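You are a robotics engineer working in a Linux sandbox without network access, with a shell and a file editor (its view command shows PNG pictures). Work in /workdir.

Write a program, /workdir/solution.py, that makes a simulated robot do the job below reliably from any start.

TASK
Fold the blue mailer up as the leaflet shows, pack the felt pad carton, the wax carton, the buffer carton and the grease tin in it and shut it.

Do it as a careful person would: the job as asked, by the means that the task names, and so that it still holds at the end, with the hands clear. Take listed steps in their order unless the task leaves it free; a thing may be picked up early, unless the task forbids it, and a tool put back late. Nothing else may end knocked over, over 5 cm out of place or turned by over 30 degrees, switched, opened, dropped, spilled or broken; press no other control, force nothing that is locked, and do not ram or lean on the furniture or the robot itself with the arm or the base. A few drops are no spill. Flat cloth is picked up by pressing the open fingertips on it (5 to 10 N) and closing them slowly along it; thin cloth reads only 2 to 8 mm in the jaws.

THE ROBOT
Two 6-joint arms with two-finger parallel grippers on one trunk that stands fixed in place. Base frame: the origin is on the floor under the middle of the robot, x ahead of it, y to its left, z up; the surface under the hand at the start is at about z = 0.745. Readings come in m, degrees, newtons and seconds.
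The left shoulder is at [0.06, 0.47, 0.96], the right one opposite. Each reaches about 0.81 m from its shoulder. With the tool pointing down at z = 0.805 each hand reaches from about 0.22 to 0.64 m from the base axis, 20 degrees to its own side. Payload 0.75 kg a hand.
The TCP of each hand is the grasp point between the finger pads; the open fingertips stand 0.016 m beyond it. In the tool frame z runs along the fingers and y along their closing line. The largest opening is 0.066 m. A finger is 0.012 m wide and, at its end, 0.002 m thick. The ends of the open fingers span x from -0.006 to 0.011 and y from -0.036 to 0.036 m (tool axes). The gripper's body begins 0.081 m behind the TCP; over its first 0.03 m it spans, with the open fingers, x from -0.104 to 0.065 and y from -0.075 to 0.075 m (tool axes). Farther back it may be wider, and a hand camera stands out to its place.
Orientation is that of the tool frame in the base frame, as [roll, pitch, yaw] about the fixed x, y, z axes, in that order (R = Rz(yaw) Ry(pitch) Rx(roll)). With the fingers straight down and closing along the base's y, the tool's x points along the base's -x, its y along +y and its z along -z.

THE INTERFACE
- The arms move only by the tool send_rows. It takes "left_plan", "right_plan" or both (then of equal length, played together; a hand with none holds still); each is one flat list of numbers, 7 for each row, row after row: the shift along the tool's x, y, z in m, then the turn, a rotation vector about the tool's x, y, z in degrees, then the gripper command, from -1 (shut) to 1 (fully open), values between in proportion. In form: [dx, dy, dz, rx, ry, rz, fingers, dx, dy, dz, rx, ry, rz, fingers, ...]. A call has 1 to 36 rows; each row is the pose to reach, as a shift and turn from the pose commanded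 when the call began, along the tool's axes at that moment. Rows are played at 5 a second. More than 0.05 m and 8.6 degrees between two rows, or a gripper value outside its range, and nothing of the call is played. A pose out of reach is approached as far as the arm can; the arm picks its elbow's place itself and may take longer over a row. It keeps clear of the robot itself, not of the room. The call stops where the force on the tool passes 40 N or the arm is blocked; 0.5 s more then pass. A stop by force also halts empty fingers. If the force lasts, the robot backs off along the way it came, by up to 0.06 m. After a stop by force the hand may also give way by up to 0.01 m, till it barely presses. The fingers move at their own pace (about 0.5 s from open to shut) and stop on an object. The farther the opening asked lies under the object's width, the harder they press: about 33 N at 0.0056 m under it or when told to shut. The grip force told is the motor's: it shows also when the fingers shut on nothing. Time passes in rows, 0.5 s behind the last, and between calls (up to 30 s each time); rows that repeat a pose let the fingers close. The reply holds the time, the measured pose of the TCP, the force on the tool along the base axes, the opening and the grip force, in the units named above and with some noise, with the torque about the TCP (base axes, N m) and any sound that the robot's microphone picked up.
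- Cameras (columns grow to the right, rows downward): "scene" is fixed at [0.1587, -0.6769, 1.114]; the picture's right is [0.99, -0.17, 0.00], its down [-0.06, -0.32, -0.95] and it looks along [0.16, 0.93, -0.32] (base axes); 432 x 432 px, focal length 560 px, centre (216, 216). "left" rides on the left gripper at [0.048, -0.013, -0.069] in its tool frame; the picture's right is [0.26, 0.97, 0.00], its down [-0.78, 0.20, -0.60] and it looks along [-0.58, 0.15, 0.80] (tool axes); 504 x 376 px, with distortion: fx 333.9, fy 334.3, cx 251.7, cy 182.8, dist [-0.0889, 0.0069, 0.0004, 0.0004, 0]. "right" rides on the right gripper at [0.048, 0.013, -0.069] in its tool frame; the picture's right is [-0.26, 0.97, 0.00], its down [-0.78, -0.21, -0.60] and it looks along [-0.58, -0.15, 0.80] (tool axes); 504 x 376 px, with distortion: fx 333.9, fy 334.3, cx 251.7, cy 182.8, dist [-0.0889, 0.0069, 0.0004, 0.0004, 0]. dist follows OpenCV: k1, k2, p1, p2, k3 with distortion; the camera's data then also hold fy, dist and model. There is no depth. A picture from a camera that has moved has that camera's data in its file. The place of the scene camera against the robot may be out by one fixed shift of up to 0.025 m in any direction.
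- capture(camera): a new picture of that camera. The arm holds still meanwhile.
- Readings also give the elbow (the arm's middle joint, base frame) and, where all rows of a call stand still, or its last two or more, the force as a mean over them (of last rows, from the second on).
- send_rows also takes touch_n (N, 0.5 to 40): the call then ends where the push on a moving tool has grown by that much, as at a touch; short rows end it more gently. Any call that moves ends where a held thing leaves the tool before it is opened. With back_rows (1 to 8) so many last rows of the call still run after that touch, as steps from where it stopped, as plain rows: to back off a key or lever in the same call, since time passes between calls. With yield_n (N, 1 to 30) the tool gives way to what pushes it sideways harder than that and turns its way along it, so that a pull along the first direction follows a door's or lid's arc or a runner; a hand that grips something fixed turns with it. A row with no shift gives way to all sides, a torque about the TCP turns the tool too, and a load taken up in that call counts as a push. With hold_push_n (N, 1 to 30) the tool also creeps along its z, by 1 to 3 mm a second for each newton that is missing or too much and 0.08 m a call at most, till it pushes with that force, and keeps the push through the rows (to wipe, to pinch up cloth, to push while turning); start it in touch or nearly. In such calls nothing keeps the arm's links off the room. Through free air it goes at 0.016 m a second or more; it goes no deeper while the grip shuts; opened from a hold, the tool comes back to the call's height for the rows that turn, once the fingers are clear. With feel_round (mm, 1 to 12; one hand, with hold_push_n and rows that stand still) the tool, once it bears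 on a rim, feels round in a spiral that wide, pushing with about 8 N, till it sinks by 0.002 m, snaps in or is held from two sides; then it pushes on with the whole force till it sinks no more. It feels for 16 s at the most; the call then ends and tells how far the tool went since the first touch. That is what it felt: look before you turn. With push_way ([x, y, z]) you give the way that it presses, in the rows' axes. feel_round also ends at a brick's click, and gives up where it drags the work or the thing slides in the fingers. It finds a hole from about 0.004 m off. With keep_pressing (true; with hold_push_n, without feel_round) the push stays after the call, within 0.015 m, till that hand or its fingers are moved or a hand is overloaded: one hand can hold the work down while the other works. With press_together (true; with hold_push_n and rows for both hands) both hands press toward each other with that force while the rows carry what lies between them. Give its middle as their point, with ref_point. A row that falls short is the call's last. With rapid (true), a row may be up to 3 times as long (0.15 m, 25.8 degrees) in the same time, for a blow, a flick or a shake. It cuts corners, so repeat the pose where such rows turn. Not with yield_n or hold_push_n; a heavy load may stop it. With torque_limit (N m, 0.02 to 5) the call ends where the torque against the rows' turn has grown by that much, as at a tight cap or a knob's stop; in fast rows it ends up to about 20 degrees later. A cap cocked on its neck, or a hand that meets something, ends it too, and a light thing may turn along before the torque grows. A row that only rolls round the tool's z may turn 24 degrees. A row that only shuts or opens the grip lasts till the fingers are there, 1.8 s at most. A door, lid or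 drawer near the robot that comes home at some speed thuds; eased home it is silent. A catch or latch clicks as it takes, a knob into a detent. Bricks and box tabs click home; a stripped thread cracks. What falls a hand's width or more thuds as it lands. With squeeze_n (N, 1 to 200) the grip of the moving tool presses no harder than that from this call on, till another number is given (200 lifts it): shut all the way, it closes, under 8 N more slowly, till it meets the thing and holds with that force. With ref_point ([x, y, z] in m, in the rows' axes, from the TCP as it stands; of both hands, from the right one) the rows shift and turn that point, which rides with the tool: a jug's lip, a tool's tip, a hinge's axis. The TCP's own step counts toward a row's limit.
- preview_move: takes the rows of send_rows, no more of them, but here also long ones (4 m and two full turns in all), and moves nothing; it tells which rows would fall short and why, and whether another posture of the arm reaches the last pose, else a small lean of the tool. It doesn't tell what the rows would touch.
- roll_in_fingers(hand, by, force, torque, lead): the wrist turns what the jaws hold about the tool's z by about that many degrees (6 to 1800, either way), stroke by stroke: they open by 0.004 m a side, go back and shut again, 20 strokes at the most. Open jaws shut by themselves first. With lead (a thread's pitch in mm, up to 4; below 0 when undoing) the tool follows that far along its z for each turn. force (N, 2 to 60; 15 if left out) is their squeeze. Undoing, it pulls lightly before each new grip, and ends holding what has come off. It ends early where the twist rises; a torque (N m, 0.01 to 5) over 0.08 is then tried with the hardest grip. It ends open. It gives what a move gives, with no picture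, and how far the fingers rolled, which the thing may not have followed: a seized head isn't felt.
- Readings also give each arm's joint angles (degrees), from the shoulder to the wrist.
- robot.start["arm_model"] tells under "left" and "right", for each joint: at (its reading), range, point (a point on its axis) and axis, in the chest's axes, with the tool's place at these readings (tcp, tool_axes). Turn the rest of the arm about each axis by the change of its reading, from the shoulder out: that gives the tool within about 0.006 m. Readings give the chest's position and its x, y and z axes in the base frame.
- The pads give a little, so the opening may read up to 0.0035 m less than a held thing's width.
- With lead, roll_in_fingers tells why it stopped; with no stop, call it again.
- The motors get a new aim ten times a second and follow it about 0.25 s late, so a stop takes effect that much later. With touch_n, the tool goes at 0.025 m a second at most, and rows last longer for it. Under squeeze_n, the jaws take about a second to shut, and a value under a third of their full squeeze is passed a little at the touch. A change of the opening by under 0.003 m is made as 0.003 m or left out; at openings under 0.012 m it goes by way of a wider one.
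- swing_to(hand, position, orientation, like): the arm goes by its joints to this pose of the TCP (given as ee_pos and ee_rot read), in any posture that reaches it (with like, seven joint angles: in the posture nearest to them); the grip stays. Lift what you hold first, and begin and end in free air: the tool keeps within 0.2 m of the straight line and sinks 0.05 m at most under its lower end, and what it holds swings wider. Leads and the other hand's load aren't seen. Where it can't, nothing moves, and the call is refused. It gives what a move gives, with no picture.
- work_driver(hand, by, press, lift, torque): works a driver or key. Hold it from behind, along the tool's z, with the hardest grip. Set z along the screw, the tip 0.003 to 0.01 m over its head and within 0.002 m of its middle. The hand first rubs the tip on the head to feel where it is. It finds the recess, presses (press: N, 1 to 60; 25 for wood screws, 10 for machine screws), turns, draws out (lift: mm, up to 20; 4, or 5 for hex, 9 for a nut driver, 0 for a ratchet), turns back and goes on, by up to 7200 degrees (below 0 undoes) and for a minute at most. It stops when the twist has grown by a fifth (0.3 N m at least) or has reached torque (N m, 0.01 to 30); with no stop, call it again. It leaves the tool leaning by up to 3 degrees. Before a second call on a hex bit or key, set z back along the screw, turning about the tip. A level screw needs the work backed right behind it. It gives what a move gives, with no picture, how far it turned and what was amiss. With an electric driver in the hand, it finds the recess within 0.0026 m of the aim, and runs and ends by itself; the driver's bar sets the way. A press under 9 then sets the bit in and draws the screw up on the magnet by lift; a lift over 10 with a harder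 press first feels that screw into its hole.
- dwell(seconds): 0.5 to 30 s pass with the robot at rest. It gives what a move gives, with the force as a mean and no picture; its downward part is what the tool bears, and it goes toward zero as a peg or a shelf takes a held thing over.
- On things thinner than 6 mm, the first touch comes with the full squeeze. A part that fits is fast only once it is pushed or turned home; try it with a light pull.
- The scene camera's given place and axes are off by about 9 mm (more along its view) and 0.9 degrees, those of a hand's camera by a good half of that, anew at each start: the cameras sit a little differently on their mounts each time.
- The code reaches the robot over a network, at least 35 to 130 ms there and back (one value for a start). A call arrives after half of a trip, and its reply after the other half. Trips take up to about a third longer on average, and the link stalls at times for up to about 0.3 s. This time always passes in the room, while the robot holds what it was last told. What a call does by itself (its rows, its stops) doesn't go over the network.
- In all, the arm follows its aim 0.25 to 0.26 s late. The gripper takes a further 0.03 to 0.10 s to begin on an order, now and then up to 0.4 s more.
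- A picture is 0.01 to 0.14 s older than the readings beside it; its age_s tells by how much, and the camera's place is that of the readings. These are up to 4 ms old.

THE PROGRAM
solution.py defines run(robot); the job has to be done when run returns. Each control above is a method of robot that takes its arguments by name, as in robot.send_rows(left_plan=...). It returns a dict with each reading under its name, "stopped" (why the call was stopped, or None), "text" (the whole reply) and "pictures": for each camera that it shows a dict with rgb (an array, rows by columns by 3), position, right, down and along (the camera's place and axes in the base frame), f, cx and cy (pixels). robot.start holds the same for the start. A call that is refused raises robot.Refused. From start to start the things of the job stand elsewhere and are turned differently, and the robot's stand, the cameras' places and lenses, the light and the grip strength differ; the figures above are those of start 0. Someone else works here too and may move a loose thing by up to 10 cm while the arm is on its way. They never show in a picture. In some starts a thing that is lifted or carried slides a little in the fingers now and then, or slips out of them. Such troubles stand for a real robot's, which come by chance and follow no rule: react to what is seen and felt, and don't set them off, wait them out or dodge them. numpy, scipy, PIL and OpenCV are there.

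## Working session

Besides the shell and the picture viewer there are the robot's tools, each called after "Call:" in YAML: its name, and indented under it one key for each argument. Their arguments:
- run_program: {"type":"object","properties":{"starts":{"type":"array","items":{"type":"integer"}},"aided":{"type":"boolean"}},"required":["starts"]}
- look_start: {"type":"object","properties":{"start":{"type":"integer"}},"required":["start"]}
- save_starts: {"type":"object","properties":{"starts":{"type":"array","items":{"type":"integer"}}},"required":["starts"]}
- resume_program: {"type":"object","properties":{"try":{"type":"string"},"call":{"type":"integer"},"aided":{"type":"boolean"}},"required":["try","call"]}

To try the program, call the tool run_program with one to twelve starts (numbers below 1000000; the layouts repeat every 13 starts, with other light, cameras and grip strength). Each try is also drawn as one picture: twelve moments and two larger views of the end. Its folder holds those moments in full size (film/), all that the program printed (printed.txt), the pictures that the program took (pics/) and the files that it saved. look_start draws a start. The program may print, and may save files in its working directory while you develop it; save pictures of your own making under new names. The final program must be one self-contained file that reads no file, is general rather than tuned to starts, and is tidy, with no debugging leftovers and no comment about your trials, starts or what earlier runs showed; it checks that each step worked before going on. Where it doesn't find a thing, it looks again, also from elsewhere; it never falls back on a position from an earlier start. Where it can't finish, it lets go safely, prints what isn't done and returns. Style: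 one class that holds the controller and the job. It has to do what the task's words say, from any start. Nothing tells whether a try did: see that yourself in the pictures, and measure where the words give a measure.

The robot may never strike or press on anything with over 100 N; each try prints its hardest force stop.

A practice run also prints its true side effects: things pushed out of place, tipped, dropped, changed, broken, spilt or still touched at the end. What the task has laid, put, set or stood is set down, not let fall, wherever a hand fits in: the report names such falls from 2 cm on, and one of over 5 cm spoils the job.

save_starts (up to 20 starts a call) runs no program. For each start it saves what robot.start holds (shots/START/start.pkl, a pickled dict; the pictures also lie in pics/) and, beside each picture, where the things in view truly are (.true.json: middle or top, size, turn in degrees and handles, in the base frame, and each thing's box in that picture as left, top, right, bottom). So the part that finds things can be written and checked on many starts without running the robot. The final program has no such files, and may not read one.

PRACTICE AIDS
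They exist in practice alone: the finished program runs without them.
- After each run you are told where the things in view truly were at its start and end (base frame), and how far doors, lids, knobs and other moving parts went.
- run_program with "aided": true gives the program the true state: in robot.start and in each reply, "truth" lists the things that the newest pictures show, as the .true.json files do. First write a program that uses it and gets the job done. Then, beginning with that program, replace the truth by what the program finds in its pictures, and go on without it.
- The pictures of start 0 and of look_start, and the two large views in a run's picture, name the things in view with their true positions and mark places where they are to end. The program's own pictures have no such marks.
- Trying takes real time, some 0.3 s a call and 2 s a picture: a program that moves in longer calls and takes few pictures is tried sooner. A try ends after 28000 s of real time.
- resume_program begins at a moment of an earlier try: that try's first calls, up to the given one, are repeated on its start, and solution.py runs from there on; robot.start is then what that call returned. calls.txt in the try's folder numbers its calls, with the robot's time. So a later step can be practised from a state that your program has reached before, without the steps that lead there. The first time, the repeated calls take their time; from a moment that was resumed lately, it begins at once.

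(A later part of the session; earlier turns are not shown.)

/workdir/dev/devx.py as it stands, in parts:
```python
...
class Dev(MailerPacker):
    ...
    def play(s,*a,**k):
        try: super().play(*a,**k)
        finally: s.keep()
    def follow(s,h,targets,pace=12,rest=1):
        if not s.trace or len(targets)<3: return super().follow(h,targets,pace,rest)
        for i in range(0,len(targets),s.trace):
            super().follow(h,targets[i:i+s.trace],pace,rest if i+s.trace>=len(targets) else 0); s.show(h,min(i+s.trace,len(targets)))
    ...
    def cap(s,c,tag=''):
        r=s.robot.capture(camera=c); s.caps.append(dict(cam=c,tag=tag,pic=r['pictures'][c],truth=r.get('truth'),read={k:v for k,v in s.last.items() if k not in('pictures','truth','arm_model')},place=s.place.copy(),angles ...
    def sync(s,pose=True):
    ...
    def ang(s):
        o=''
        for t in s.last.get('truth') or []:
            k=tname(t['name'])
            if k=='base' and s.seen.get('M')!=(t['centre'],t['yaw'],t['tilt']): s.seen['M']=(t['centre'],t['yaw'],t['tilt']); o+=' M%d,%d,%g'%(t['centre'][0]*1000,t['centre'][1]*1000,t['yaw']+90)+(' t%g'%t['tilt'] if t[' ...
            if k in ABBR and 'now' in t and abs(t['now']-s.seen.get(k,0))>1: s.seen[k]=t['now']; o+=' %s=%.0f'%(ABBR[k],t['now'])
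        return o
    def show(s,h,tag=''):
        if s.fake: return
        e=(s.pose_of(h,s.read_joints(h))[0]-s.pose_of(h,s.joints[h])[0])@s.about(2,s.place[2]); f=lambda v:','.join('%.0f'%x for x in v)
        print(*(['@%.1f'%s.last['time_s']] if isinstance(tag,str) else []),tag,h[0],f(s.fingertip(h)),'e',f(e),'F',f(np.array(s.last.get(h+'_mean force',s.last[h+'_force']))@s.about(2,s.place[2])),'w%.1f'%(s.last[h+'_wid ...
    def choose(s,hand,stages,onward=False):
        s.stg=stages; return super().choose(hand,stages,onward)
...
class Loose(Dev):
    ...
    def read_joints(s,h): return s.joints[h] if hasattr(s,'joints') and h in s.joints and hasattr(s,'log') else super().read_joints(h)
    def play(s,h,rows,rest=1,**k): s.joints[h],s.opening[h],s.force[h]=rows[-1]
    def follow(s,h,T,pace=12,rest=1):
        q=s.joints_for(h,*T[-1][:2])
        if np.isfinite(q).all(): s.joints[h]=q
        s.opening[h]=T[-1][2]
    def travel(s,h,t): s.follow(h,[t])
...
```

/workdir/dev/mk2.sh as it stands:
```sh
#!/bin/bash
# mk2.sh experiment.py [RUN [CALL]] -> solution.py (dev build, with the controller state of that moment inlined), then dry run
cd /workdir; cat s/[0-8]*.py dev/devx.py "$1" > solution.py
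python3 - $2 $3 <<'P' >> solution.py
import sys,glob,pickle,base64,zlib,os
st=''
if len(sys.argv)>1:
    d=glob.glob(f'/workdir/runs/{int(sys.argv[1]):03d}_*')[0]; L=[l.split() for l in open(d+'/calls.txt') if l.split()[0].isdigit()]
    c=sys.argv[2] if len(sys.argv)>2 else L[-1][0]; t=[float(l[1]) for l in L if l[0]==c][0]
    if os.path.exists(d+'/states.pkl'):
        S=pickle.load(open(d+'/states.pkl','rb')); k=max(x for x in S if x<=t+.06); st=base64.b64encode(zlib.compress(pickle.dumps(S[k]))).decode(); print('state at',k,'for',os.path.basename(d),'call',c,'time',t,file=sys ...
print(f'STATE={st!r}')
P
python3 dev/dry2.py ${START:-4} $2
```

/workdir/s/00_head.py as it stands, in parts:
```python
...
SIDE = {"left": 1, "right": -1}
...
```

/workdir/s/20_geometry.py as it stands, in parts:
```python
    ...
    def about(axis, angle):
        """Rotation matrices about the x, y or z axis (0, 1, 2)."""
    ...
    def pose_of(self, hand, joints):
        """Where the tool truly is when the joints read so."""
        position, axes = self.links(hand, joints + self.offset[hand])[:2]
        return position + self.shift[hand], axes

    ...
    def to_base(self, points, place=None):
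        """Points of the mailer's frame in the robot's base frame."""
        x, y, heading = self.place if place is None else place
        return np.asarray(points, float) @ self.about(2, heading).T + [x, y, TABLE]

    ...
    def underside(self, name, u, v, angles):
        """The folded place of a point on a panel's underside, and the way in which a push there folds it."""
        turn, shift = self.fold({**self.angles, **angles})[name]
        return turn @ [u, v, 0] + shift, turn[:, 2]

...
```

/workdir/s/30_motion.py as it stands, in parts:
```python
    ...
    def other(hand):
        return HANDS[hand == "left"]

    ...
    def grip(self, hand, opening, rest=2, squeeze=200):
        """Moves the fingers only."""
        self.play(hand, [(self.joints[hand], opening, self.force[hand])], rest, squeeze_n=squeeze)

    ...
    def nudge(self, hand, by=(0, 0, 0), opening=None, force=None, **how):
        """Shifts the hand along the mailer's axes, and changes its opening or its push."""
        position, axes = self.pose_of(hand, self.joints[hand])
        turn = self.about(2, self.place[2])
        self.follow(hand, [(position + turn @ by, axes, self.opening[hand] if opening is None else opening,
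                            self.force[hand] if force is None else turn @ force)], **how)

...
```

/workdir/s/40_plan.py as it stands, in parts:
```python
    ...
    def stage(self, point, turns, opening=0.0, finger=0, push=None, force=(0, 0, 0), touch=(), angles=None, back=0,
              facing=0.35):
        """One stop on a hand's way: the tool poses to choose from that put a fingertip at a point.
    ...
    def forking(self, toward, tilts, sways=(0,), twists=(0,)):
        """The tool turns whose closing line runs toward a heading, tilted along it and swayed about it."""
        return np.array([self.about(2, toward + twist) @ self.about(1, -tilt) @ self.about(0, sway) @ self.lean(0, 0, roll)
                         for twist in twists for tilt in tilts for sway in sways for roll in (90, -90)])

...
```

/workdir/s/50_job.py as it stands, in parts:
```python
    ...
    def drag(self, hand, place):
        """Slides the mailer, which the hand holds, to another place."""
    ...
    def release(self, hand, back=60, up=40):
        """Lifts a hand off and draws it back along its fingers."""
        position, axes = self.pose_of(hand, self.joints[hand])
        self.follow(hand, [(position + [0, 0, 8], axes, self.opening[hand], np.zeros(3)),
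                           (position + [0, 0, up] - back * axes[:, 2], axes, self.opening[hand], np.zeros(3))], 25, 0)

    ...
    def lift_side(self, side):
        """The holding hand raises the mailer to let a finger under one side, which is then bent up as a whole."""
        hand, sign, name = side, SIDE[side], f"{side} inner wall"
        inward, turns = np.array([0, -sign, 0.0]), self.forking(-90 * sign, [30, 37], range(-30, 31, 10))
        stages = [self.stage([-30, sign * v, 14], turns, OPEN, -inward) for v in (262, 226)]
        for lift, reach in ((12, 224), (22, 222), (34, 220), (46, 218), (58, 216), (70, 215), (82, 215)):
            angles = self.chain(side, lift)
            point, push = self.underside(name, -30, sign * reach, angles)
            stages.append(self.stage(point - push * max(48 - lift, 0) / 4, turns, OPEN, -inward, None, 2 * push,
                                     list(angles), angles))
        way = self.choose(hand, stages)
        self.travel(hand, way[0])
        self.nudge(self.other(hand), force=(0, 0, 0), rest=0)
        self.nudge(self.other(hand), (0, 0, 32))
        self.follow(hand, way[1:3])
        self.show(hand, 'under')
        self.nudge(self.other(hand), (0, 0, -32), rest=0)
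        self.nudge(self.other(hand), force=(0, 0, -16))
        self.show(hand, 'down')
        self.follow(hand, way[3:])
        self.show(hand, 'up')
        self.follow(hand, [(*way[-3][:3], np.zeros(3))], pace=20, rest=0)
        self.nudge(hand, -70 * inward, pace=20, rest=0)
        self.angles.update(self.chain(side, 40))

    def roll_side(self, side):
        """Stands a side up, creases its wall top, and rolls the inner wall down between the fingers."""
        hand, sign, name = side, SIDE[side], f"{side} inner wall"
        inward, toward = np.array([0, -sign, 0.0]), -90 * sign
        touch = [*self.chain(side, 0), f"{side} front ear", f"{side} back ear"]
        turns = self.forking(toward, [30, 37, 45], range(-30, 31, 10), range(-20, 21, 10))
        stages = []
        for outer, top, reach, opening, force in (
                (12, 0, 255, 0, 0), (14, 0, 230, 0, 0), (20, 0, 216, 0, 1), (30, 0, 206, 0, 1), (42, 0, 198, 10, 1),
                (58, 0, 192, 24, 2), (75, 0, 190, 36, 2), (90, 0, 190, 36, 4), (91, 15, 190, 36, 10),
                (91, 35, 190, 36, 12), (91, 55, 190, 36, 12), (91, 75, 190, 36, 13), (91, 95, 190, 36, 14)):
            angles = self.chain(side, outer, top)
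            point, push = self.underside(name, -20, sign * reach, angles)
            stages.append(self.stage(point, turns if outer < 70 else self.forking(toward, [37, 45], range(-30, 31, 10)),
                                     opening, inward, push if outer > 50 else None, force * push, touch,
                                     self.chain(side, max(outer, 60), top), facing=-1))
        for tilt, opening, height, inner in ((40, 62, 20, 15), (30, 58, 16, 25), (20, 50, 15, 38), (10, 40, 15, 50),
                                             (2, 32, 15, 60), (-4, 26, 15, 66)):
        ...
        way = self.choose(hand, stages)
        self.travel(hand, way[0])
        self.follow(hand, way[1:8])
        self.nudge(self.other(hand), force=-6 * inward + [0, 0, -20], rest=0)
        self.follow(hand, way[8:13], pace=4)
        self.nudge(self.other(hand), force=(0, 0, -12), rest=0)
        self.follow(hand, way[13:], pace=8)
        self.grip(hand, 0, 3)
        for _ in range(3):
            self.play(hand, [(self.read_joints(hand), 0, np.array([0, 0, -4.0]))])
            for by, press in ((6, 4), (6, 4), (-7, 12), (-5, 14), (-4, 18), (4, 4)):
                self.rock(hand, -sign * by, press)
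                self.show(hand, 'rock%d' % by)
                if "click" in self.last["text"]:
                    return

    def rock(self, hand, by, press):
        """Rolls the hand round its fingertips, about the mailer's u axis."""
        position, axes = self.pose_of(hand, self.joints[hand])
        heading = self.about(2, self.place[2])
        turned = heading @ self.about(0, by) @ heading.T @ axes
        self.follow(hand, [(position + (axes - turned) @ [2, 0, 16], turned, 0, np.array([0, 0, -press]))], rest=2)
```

```bash
cd /workdir
python3 - <<'P'
p='/workdir/s/50_job.py'; t=open(p).read()
t=t.replace("""        self.nudge(self.other(hand), force=(0, 0, 0), rest=0)
        self.nudge(self.other(hand), (0, 0, 32))
        self.follow(hand, way[1:3])
        self.show(hand, 'under')
        self.nudge(self.other(hand), (0, 0, -32), rest=0)
        self.nudge(self.other(hand), force=(0, 0, -16))
""","""        holder = self.other(hand)
        far = 105 if self.angles[f"{holder} outer wall"] > 80 else 238
        by = sign * np.degrees(34 / (far + 238))
        self.nudge(holder, force=(0, 0, 0), rest=0)
        self.rock(holder, by, 0, (0, -sign * far, 0))
        self.follow(hand, way[1:3])
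        self.show(hand, 'under')
        self.rock(holder, -by, 0, (0, -sign * far, 0))
        self.nudge(holder, force=(0, 0, -16))
""")
a=t.index("    def rock(")
t=t[:a]+'''    def rock(self, hand, by, press, pivot=None):
        """Rolls the hand about the mailer's u axis, round a pivot or round its own fingertips."""
        position, axes = self.pose_of(hand, self.joints[hand])
        heading = self.about(2, self.place[2])
        turn = heading @ self.about(0, by) @ heading.T
        pivot = position + axes @ [2, 0, 16] if pivot is None else self.to_base(pivot)
        self.follow(hand, [(pivot + turn @ (position - pivot), turn @ axes, 0, np.array([0, 0, -press]))], rest=2)

    def clamp_ear(self, hand):
        """Grips a back ear and presses it down, which holds the mailer and keeps the back wall upright."""
        name, sign = f"{hand} back ear", SIDE[hand]
        turns = self.forking(-90 * sign, [0, 10, 20], range(-50, 51, 10), [-10, 0, 10])
        start, end = (self.underside(name, 100, sign * 146, angles)[0] for angles in ({}, {"back wall": 91}))
        way = self.choose(hand, [self.stage(start, turns, 36, back=back, touch=[name, f"{hand} front ear"]) for back in (50, 0)])
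        self.travel(hand, way[0])
        self.follow(hand, way[1:])
        self.grip(hand, 0, 3)
        self.nudge(hand, end - start, force=(-3, 0, -16), pace=4, rest=2)
'''
t=t.replace("""                (12, 0, 255, 0, 0), (14, 0, 230, 0, 0), (20, 0, 216, 0, 1), (30, 0, 206, 0, 1), (42, 0, 198, 10, 1),
                (58, 0, 192, 24, 2), (75, 0, 190, 36, 2), (90, 0, 190, 36, 4),""","""                (14, 0, 255, 0, 0), (18, 0, 228, 0, 0), (30, 0, 224, 0, 1), (44, 0, 220, 0, 1), (58, 0, 210, 10, 1),
                (70, 0, 198, 24, 2), (80, 0, 191, 36, 2), (90, 0, 190, 36, 4),""")
a=t.index("        for _ in range(3):\n            self.play(hand, [(self.read_joints"); b=t.index("    def rock(")
t=t[:a]+'''
    def click_side(self, side):
        """Rolls the pinch outward, which lifts the tabs over the base, and back, which sinks them in their slots."""
        self.play(side, [(self.read_joints(side), 0, np.array([0, 0, -4.0]))])
        for by, press in ((6, 4), (6, 4), (-7, 12), (-5, 14), (-4, 18), (4, 4)):
            self.rock(side, -SIDE[side] * by, press)
            self.show(side, 'rock%d' % by)
            if "click" in self.last["text"]:
                return True
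        return False

'''+t[b:]
open(p,'w').write(t)
P
cat > dev/e36.py <<'P'
def exp(s):
    s.cap('scene'); s.sync(); print(s.ang()); h="right"
    if s.fake: s.angles["back wall"]=84
    s.lift_side(h); s.cap('right'); s.show(h,'lift'); s.sync()
    s.drag('left',(445,65,-20)); s.cap('scene'); s.sync(); s.show('left','drag')
    s.trace=2
    s.roll_side(h); s.cap('left')
    if s.click_side(h): return
    s.grip('left',44); s.release('left',50,10); s.cap('scene'); s.sync(); print(s.ang())
    s.clamp_ear('left'); s.cap('scene'); s.click_side(h)
P
grep -n capture runs/071_start4/calls.txt | sed -n '1,100p' | awk '$1+0>176' | head -3;  dev/mk2.sh dev/e36.py 71 185 2>&1 | cut -c1-220
```

```text
177:177 331.3 s capture
184:184 342.4 s capture
195:195 361.2 s capture
state at 342.4 for 071_start4 call 185 time 347.1

lift_side r cost 8 gap 40 40 40 40 40 40 40 40 40 | 90/37/90 90/37/90 90/37/90 90/37/90
roll_side r cost 82 gap 11 16 25 20 30 23 18 22 25 27 26 23 18 27 21 17 14 12 9 | 34/36/-59 51/52/-63 51/52/-63 -7/30/8 fw:f 11 fw:b[-31 -78 -70] 11

clamp_ear l cost 1 gap 35 18 | -53/28/47 -53/28/47
dry ok: robot 74 s, cpu 1.1 s, max rotvec step 7.8
```

```bash
cd /workdir; ls; ls s dev; wc -l s/*.py dev/devx.py
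```

```text
dev
pics
runs
s
shots
solution.py
start0
dev:
base.py
cam.py
ctl.py
devx.py
dry.py
dry2.py
e1.py
e10.py
e11.py
e12.py
e13.py
e14.py
e15.py
e16.py
e17.py
e18.py
e19.py
e2.py
e20.py
e21.py
e22.py
e23.py
e24.py
e25.py
e26.py
e27.py
e28.py
e29.py
e3.py
e30.py
e31.py
e32.py
e33.py
e34.py
e35.py
e36.py
e37.py
e4.py
e5.py
e6.py
e7.py
e8.py
e9.py
errfit.py
g1.py
geo.py
kin.py
lay.py
mk.sh
mk2.sh
old_job_66.py
old_job_T.py
old_job_fork.py
outline.py
outline2.py
p.sh
sheet.py
srch.py
sysid.py
true4.py

s:
00_head.py
10_init.py
20_geometry.py
30_motion.py
40_plan.py
50_job.py
   55 s/00_head.py
   23 s/10_init.py
  144 s/20_geometry.py
  111 s/30_motion.py
  106 s/40_plan.py
  169 s/50_job.py
  102 dev/devx.py
  710 total
```

```bash
cd /workdir; cat s/00_head.py s/10_init.py s/20_geometry.py s/30_motion.py
```

```text
"""Folds a roll-end mailer, packs four goods in it and shuts it.

Lengths are in mm, angles in degrees, forces in N. The mailer's frame has u toward the lid, v to the left
and z up from the table. A panel's angle is 0 when it lies flat in its parent's plane and 90 when folded.
"""
import re

import cv2
import numpy as np
from scipy.optimize import least_squares
from scipy.sparse.csgraph import dijkstra
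from scipy.spatial import cKDTree
from scipy.spatial.transform import Rotation

HANDS = ("left", "right")
SIDE = {"left": 1, "right": -1}
TABLE = 745.0
CARD = 3.0
OPEN = 66.0

# The arms: shoulder places, joint ranges, and how the joints give under weight, friction and load.
SHOULDER = {"left": np.array([60.0, 470, 960]), "right": np.array([60.0, -470, 960])}
JOINT_RANGE = np.array([[-175, -104, 2, -175, 0, -175], [175, 70, 178, 175, 126, 175]])
STIFFNESS = np.radians([92, 265, 227, 37, 37, 15]) * 1000
FRICTION = np.array([0.22, 0.53, 0.43, 0.2, 0.15, 0.2])
SAG = np.array([0, 0.145, 0.13, 0.75, 0.6, 0]) / 1000
PLATFORM = (172, 840)

# The gripper behind its fingers, as boxes in the tool frame: lowest and highest corner.
HAND_BOXES = np.array([[[-33, -75, -111], [33, 75, -81]], [[-112, -22, -140], [-33, 22, -96]],
                       [[30, -30, -105], [65, 30, -64]], [[-35, -35, -235], [35, 35, -111]]], "f")

# The blank. Each panel: parent, a point of its hinge, its direction away from the hinge, its outline.
EAR = [(63, 100), (124.5, 100), (122.4, 132.2), (108.7, 157.3), (67, 157.3), (63, 155.3)]
PANELS = {
    "base": (None, (0, 0), (0, 0), [(-61.5, -103.4), (61.5, -103.4), (61.5, 103.4), (-61.5, 103.4)]),
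    "front wall": ("base", (-61.5, 0), (-1, 0), [(-61.5, 100), (-126.4, 100), (-126.4, 10), (-119.4, 7),
                   (-116.5, 0), (-119.4, -7), (-126.4, -10), (-126.4, -100), (-61.5, -100)]),
    "back wall": ("base", (61.5, 0), (1, 0), [(61.5, -100), (126.3, -100), (126.3, 100), (61.5, 100)]),
    "lid": ("back wall", (126.3, 0), (1, 0), [(126.3, -92), (246.3, -92), (246.3, 92), (126.3, 92)]),
    "flap": ("lid", (246.3, 0), (1, 0), [(246.3, 87), (285.3, 87), (295.2, 83.7), (302.4, 75.4), (304.5, 65),
             (304.5, -65), (302.4, -75.4), (295.2, -83.7), (285.3, -87), (246.3, -87)])}
for side, sign in SIDE.items():
    for name, parent, hinge, outline in (
            ("front ear", "front wall", 100, [(-u, v) for u, v in EAR]),
            ("back ear", "back wall", 100, EAR),
            ("wing", "lid", 92, [(129.2, 92), (239.5, 92), (219.9, 147.7), (180.1, 147.8), (157.6, 133.3),
                                 (142, 119.1), (133.3, 105.7)]),
            ("outer wall", "base", 103.4, [(-63, 103.4), (63, 103.4), (63, 168.3), (-63, 168.3)]),
            ("wall top", f"{side} outer wall", 168.3, [(-59, 168.3), (59, 168.3), (59, 175), (-59, 175)]),
            ("inner wall", f"{side} wall top", 175, [(-59, 175), (59, 175), (55.9, 238.6), (-55.9, 238.6)])):
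        PANELS[f"{side} {name}"] = (parent, (0, sign * hinge), (0, sign), [(u, sign * v) for u, v in outline])


class MailerPacker:
    def __init__(self, robot):
        self.robot = robot
        self.last = robot.start
        self.random = np.random.default_rng(0)
        self.offset = {hand: np.zeros(6) for hand in HANDS}
        self.shift = {hand: np.zeros(3) for hand in HANDS}
        self.bias = {hand: np.zeros(6) for hand in HANDS}
        self.slack = {hand: np.zeros(6) for hand in HANDS}
        self.force = {hand: np.zeros(3) for hand in HANDS}
        self.opening = {hand: OPEN for hand in HANDS}
        self.sent = {hand: self.read_pose(hand) for hand in HANDS}
        self.joints = {hand: self.read_joints(hand) for hand in HANDS}
        self.place = np.zeros(3)
        self.angles = dict.fromkeys(PANELS, 0.0)
        self.obstacles = {}
        self.carried = None
        self.panel_points = {name: self.fill(panel[3]) for name, panel in PANELS.items()}
        self.hand_points = self.hand_surface()
        leans = [(x, y) for x in range(-60, 61, 10) for y in range(-60, 61, 10) if np.hypot(x, y) <= 61]
        self.turns = np.array([self.lean(np.degrees(np.arctan2(y, x)), np.hypot(x, y), 0)
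                               @ self.about(2, np.degrees(np.arctan2(y, x)) + spin)
                               for x, y in leans for spin in range(0, 360, 15)])

    # ---- geometry ----

    @staticmethod
    def about(axis, angle):
        """Rotation matrices about the x, y or z axis (0, 1, 2)."""
        angle = np.radians(angle)
        i, j = (axis + 1) % 3, (axis + 2) % 3
        turn = np.zeros(np.shape(angle) + (3, 3))
        turn[..., axis, axis] = 1
        turn[..., i, i] = turn[..., j, j] = np.cos(angle)
        turn[..., j, i], turn[..., i, j] = np.sin(angle), -np.sin(angle)
        return turn

    def lean(self, toward, tilt, roll):
        """A tool whose fingers lean from straight down toward a heading; at roll 0 its camera leads."""
        return self.about(2, toward) @ self.about(1, -np.asarray(tilt)) @ self.about(2, roll) * [1, -1, -1]

    def links(self, hand, joints):
        """The TCP, the tool's axes, and the origin and frame of each joint."""
        q = np.moveaxis(joints, -1, 0)
        sign = -SIDE[hand]
        frames = [self.about(2, sign * q[0])]
        for axis, angle in ((1, q[1]), (1, q[2] - 90), (0, sign * q[3]), (1, q[4]), (0, sign * q[5])):
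            frames.append(frames[-1] @ self.about(axis, angle))
        elbow = SHOULDER[hand] + frames[1] @ [59.55, 0, 300]
        wrist = elbow + frames[2] @ [300, 0, 0]
        origins = [SHOULDER[hand], SHOULDER[hand], elbow, wrist, wrist, wrist]
        return wrist + frames[5] @ [200, 0, 0], frames[5] @ self.about(1, 90), origins, frames

    def pose_of(self, hand, joints):
        """Where the tool truly is when the joints read so."""
        position, axes = self.links(hand, joints + self.offset[hand])[:2]
        return position + self.shift[hand], axes

    def joints_for(self, hand, position, axes):
        """The joint readings at which the tool truly has this pose; NaN where it is out of reach."""
        wrist = position - self.shift[hand] - 200 * axes[..., 2] - SHOULDER[hand]
        x, y, z = np.moveaxis(wrist, -1, 0)
        span, upper = np.linalg.norm(wrist, axis=-1), np.hypot(59.55, 300)
        span = np.where(span < upper + 299, span, np.nan)
        waist, rise = np.degrees(np.arctan2(y, x)), np.degrees(np.arctan2(z, np.hypot(x, y)))
        lift = np.degrees(np.arccos(np.clip((upper ** 2 + span ** 2 - 300 ** 2) / (2 * upper * span), -1, 1)))
        drop = np.degrees(np.arccos(np.clip((300 ** 2 + span ** 2 - upper ** 2) / (600 * span), -1, 1)))
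        shoulder = np.degrees(np.arctan2(300, 59.55)) - rise - lift
        rest = self.about(1, rise - drop) @ self.about(2, -waist) @ axes @ self.about(1, -90)
        forearm, pitch, roll = np.degrees([np.arctan2(rest[..., 1, 0], -rest[..., 2, 0]),
                                           np.arccos(np.clip(rest[..., 0, 0], -1, 1)),
                                           np.arctan2(rest[..., 0, 1], rest[..., 0, 2])])
        sign = -SIDE[hand]
        return np.stack([sign * waist, shoulder, drop - rise - shoulder + 90, sign * forearm, pitch, sign * roll],
                        -1) - self.offset[hand]

    def to_base(self, points, place=None):
        """Points of the mailer's frame in the robot's base frame."""
        x, y, heading = self.place if place is None else place
        return np.asarray(points, float) @ self.about(2, heading).T + [x, y, TABLE]

    def to_mailer(self, points):
        return (np.asarray(points, float) - [*self.place[:2], TABLE]) @ self.about(2, self.place[2])

    def fold(self, angles):
        """For each panel, the turn and shift that take it from the flat blank to its folded place."""
        frames = {"base": (np.eye(3), np.zeros(3))}
        for name, (parent, hinge, (du, dv), _) in list(PANELS.items())[1:]:
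            own = self.about(0, dv * angles[name]) if dv else self.about(1, -du * angles[name])
            hinge = np.array([*hinge, CARD / 2])
            turn, shift = frames[parent]
            frames[name] = (turn @ own, turn @ (hinge - own @ hinge) + shift)
        return frames

    def underside(self, name, u, v, angles):
        """The folded place of a point on a panel's underside, and the way in which a push there folds it."""
        turn, shift = self.fold({**self.angles, **angles})[name]
        return turn @ [u, v, 0] + shift, turn[:, 2]

    @staticmethod
    def fill(outline):
        """Points along a panel's outline and over its middle plane."""
        outline = np.array(outline, "f")
        (u0, v0), (u1, v1) = outline.min(0), outline.max(0)
        points = [(u, v) for u in np.arange(u0 + 6, u1, 12) for v in np.arange(v0 + 6, v1, 12)
                  if cv2.pointPolygonTest(outline, (float(u), float(v)), False) > 0]
        for a, b in zip(outline, np.roll(outline, 1, 0)):
            points += list(np.linspace(a, b, int(np.linalg.norm(a - b) / 6) + 1, endpoint=False))
        return np.c_[points, np.full(len(points), CARD / 2)]

    @staticmethod
    def hand_distance(x, y, z, opening):
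        """How far points of the tool frame lie from the fingers and from the rest of the gripper."""
        back = 16 - z
        taper = np.clip(back, 0, 60)
        across = np.abs(y) - np.float32(opening / 2)
        fingers = np.maximum(np.maximum(-back, back - 97), np.maximum(
            0.93 * (np.abs(x - 2) - 6 - 0.367 * taper),
            np.maximum(0.91 * (across - 2 - 0.45 * taper), 0.1 * taper - across)))
        body = np.inf
        for low, high in HAND_BOXES:
            (cx, cy, cz), (hx, hy, hz) = (low + high) / 2, (high - low) / 2
            body = np.minimum(body, np.maximum(np.maximum(np.abs(x - cx) - hx, np.abs(y - cy) - hy),
                                               np.abs(z - cz) - hz))
        return fingers, body

    def hand_surface(self):
        """Points on the gripper's body, and on one finger of the shut gripper, in the tool frame."""
        body = np.vstack([np.stack(np.meshgrid(*[np.linspace(a, b, int((b - a) / 22) + 2) for a, b in box.T]),
                                   -1).reshape(-1, 3) for box in HAND_BOXES])
        finger = [(2 + x * (6 + 0.367 * min(back, 60)), y * (2 + 0.45 * min(back, 60)), 16 - back)
                  for back in range(0, 97, 12) for x in (-1, 0, 1) for y in (0, 1)]
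        return body, np.array(finger)

    def hand_cloud(self, position, axes, opening):
        body, finger = self.hand_points
        finger = finger + [0, opening / 2, 0]
        return np.vstack([body, finger, finger * [1, -1, 1]]) @ axes.T + position

    def surroundings(self, hand, angles=None, touch=()):
        """Points, in the base frame, on all that a hand has to keep clear of, and on what it may touch."""
        other = HANDS[hand == "left"]
        clouds = {**self.obstacles, other: self.hand_cloud(*self.pose_of(other, self.read_joints(other)), self.opening[other])}
        for name, (turn, shift) in self.fold({**self.angles, **(angles or {})}).items():
            points = self.panel_points[name] @ turn.T + shift
            clouds[name] = self.to_base(points[points[:, 2] > 2 * CARD])
        return (np.vstack([points for name, points in clouds.items() if name not in touch]),
                np.vstack([np.zeros((0, 3))] + [clouds[name] for name in touch if name in clouds]))

    def room(self, hand, joints, opening, clouds):
        """For arm postures: the gap round the fingers, round the rest, and from fingers to what they may touch."""
        position, axes, origins, _ = self.links(hand, joints + self.offset[hand])
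        position = position + self.shift[hand]
        corners = axes @ self.hand_points[0].T + position[:, :, None]
        body = np.minimum(corners[:, 2] - TABLE - CARD,
                          np.maximum(corners[:, 0] - PLATFORM[0], corners[:, 2] - PLATFORM[1])).min(1)
        forearm = origins[3] + np.array([0, 0.2, 0.4, 0.6])[:, None, None] * (origins[2] - origins[3])
        body = np.minimum(body, cKDTree(np.vstack(clouds)).query(forearm)[0].min(0) - 45)
        gaps = []
        for points in clouds:
            points = points[cKDTree(position - 100 * axes[..., 2]).query(points, distance_upper_bound=170)[0] < 170]
            local = [points.astype("f") @ axes[..., k].T.astype("f") - (position * axes[..., k]).sum(1).astype("f")
                     for k in range(3)]
            near, rest = (gap.min(0, initial=99) - CARD / 2 for gap in self.hand_distance(*local, opening))
            gaps.append(near)
            body = np.minimum(body, rest)
        return gaps[0], body, gaps[1]

    # ---- moving the arms ----

    @staticmethod
    def other(hand):
        return HANDS[hand == "left"]

    def read_pose(self, hand):
        return (np.array(self.last[f"{hand}_ee_pos"]) * 1000,
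                Rotation.from_euler("xyz", self.last[f"{hand}_ee_rot"], degrees=True).as_matrix())

    def read_joints(self, hand):
        """The joint readings, taken from the tool's pose, which is told more finely."""
        position, axes = self.read_pose(hand)
        return self.joints_for(hand, position + self.shift[hand], axes) + self.offset[hand]

    def fingertip(self, hand, finger=0):
        """Where the end of a finger (-1, 1), or the middle between both, now is in the mailer's frame."""
        position, axes = self.pose_of(hand, self.read_joints(hand))
        return self.to_mailer(position + axes @ [2, finger * self.last[f"{hand}_width"] * 500, 16])

    def aim(self, hand, joints, force):
        """The pose to command so that the soft joints come to these readings while the tool pushes so."""
        position, axes, origins, frames = self.links(hand, joints)
        sign = -SIDE[hand]
        pivots = [frame[:, k] * s for frame, k, s in zip(frames, (2, 1, 1, 0, 1, 0), (sign, 1, 1, sign, 1, sign))]
        masses = ((0.79, origins[1] + frames[1] @ [20, 0, 230]), (0.32, origins[2] + frames[2] @ [105, 0, 0]),
                  (0.41, origins[2] + frames[2] @ [250, 0, 0]), (0.115, origins[3] + frames[4] @ [46, 0, 10]),
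                  (0.6, position + axes @ [-25, 0, -95]))
        weight = [sum(np.cross(centre - origins[j], [0, 0, -9.81 * mass]) @ pivots[j]
                      for mass, centre in masses[max(j - 1, 0):]) for j in range(6)]
        load = (np.cross(pivots, position - np.array(origins)) @ force) / STIFFNESS
        return self.links(hand, joints - SAG * weight + FRICTION * self.slack[hand] + load + self.bias[hand])[:2]

    def play(self, hand, rows, rest=1, **how):
        """Sends rows of joint readings, opening and force to one arm; a stop on the way raises RuntimeError."""
        rows = rows + rows[-1:] * rest
        while rows:
            origin, frame = previous = self.sent[hand]
            plan, batch, turned = [], [], np.zeros(3)
            while rows and len(plan) < 36 and np.linalg.norm(turned) < 85:
                joints, opening, force = rows[0]
                self.slack[hand] = np.clip(self.slack[hand] + (joints - self.joints[hand]) / 0.15, -1, 1)
                self.joints[hand], self.opening[hand], self.force[hand] = rows[0]
                position, axes = self.aim(hand, joints, force)
                turn = Rotation.from_matrix(previous[1].T @ axes).as_rotvec(degrees=True)
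                share = 1 / max(1, np.linalg.norm(position - previous[0]) / 48, np.linalg.norm(turn) / 7.6)
                previous = (previous[0] + share * (position - previous[0]),
                            previous[1] @ Rotation.from_rotvec(share * turn, degrees=True).as_matrix())
                turned = Rotation.from_matrix(frame.T @ previous[1]).as_rotvec(degrees=True)
                plan.append([*(frame.T @ (previous[0] - origin) / 1000), *turned, opening / 33 - 1])
                batch.append(rows[0])
                rows = rows[int(share == 1):]
            self.last = self.robot.send_rows(**{f"{hand}_plan": np.ravel(plan).tolist()}, **how)
            self.sent[hand] = previous
            stopped = self.last["stopped"] or ("out of reach" if "out of reach" in self.last["text"] else None)
            if stopped:
                aims = {each: (self.joints[each], self.opening[each], self.force[each]) for each in HANDS}
                for each in HANDS:
                    self.anchor(each)
                if "left the tool" not in stopped or self.carried:
                    raise RuntimeError(f"the {hand} arm was stopped: {stopped}")
                self.play(self.other(hand), [aims[self.other(hand)]], 0)
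                rows = batch[int(re.search(r"row (\d+)", stopped)[1]) - 1:] + rows

    def anchor(self, hand):
        """Commands a hand to stay where it is, without a push: after a stop its command is not known."""
        self.joints[hand], self.force[hand], self.slack[hand] = self.read_joints(hand), np.zeros(3), np.zeros(6)
        position, axes = self.sent[hand] = self.aim(hand, self.joints[hand], self.force[hand])
        self.last = self.robot.swing_to(
            hand=hand, position=(position / 1000).tolist(), like=np.insert(self.joints[hand], 2, 0).tolist(),
            orientation=Rotation.from_matrix(axes).as_euler("xyz", degrees=True).tolist())

    def grip(self, hand, opening, rest=2, squeeze=200):
        """Moves the fingers only."""
        self.play(hand, [(self.joints[hand], opening, self.force[hand])], rest, squeeze_n=squeeze)

    def follow(self, hand, targets, pace=12, rest=1):
        """Moves the TCP along straight lines through (position, axes, opening, force), at pace mm a row."""
        rows = []
        start = (*self.pose_of(hand, self.joints[hand]), self.opening[hand], self.force[hand])
        for target in targets:
            turn = Rotation.from_matrix(start[1].T @ target[1]).as_rotvec()
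            count = int(max(np.linalg.norm(target[0] - start[0]) / pace, np.degrees(np.linalg.norm(turn)) / 6)) + 1
            for share in np.arange(1, count + 1) / count:
                position, _, opening, force = (a + share * (b - a) for a, b in zip(start, target))
                axes = start[1] @ Rotation.from_rotvec(share * turn).as_matrix()
                rows.append((self.joints_for(hand, position, axes), opening, force))
            start = target
        joints = np.array([self.joints[hand]] + [row[0] for row in rows])
        if not np.abs(np.diff(joints, axis=0)).max() < 60:
            raise RuntimeError(f"the {hand} arm cannot follow its way")
        self.play(hand, rows, rest)

    def nudge(self, hand, by=(0, 0, 0), opening=None, force=None, **how):
        """Shifts the hand along the mailer's axes, and changes its opening or its push."""
        position, axes = self.pose_of(hand, self.joints[hand])
        turn = self.about(2, self.place[2])
        self.follow(hand, [(position + turn @ by, axes, self.opening[hand] if opening is None else opening,
                            self.force[hand] if force is None else turn @ force)], **how)

    def settle(self, hand):
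        """Trims the aim of a hand in free air till it stands where it should."""
        for _ in range(4):
            wanted, found = self.joints[hand], self.read_joints(hand)
            if np.linalg.norm(self.pose_of(hand, wanted)[0] - self.pose_of(hand, found)[0]) < 0.8:
                break
            error = np.where(np.abs(wanted - found) > 0.06, wanted - found, 0)
            self.bias[hand] += 0.7 * error * (np.abs(self.slack[hand]) > 0.5)
            self.slack[hand] = np.where(error != 0, np.sign(error), self.slack[hand])
            self.play(hand, [(wanted, self.opening[hand], self.force[hand])])
```

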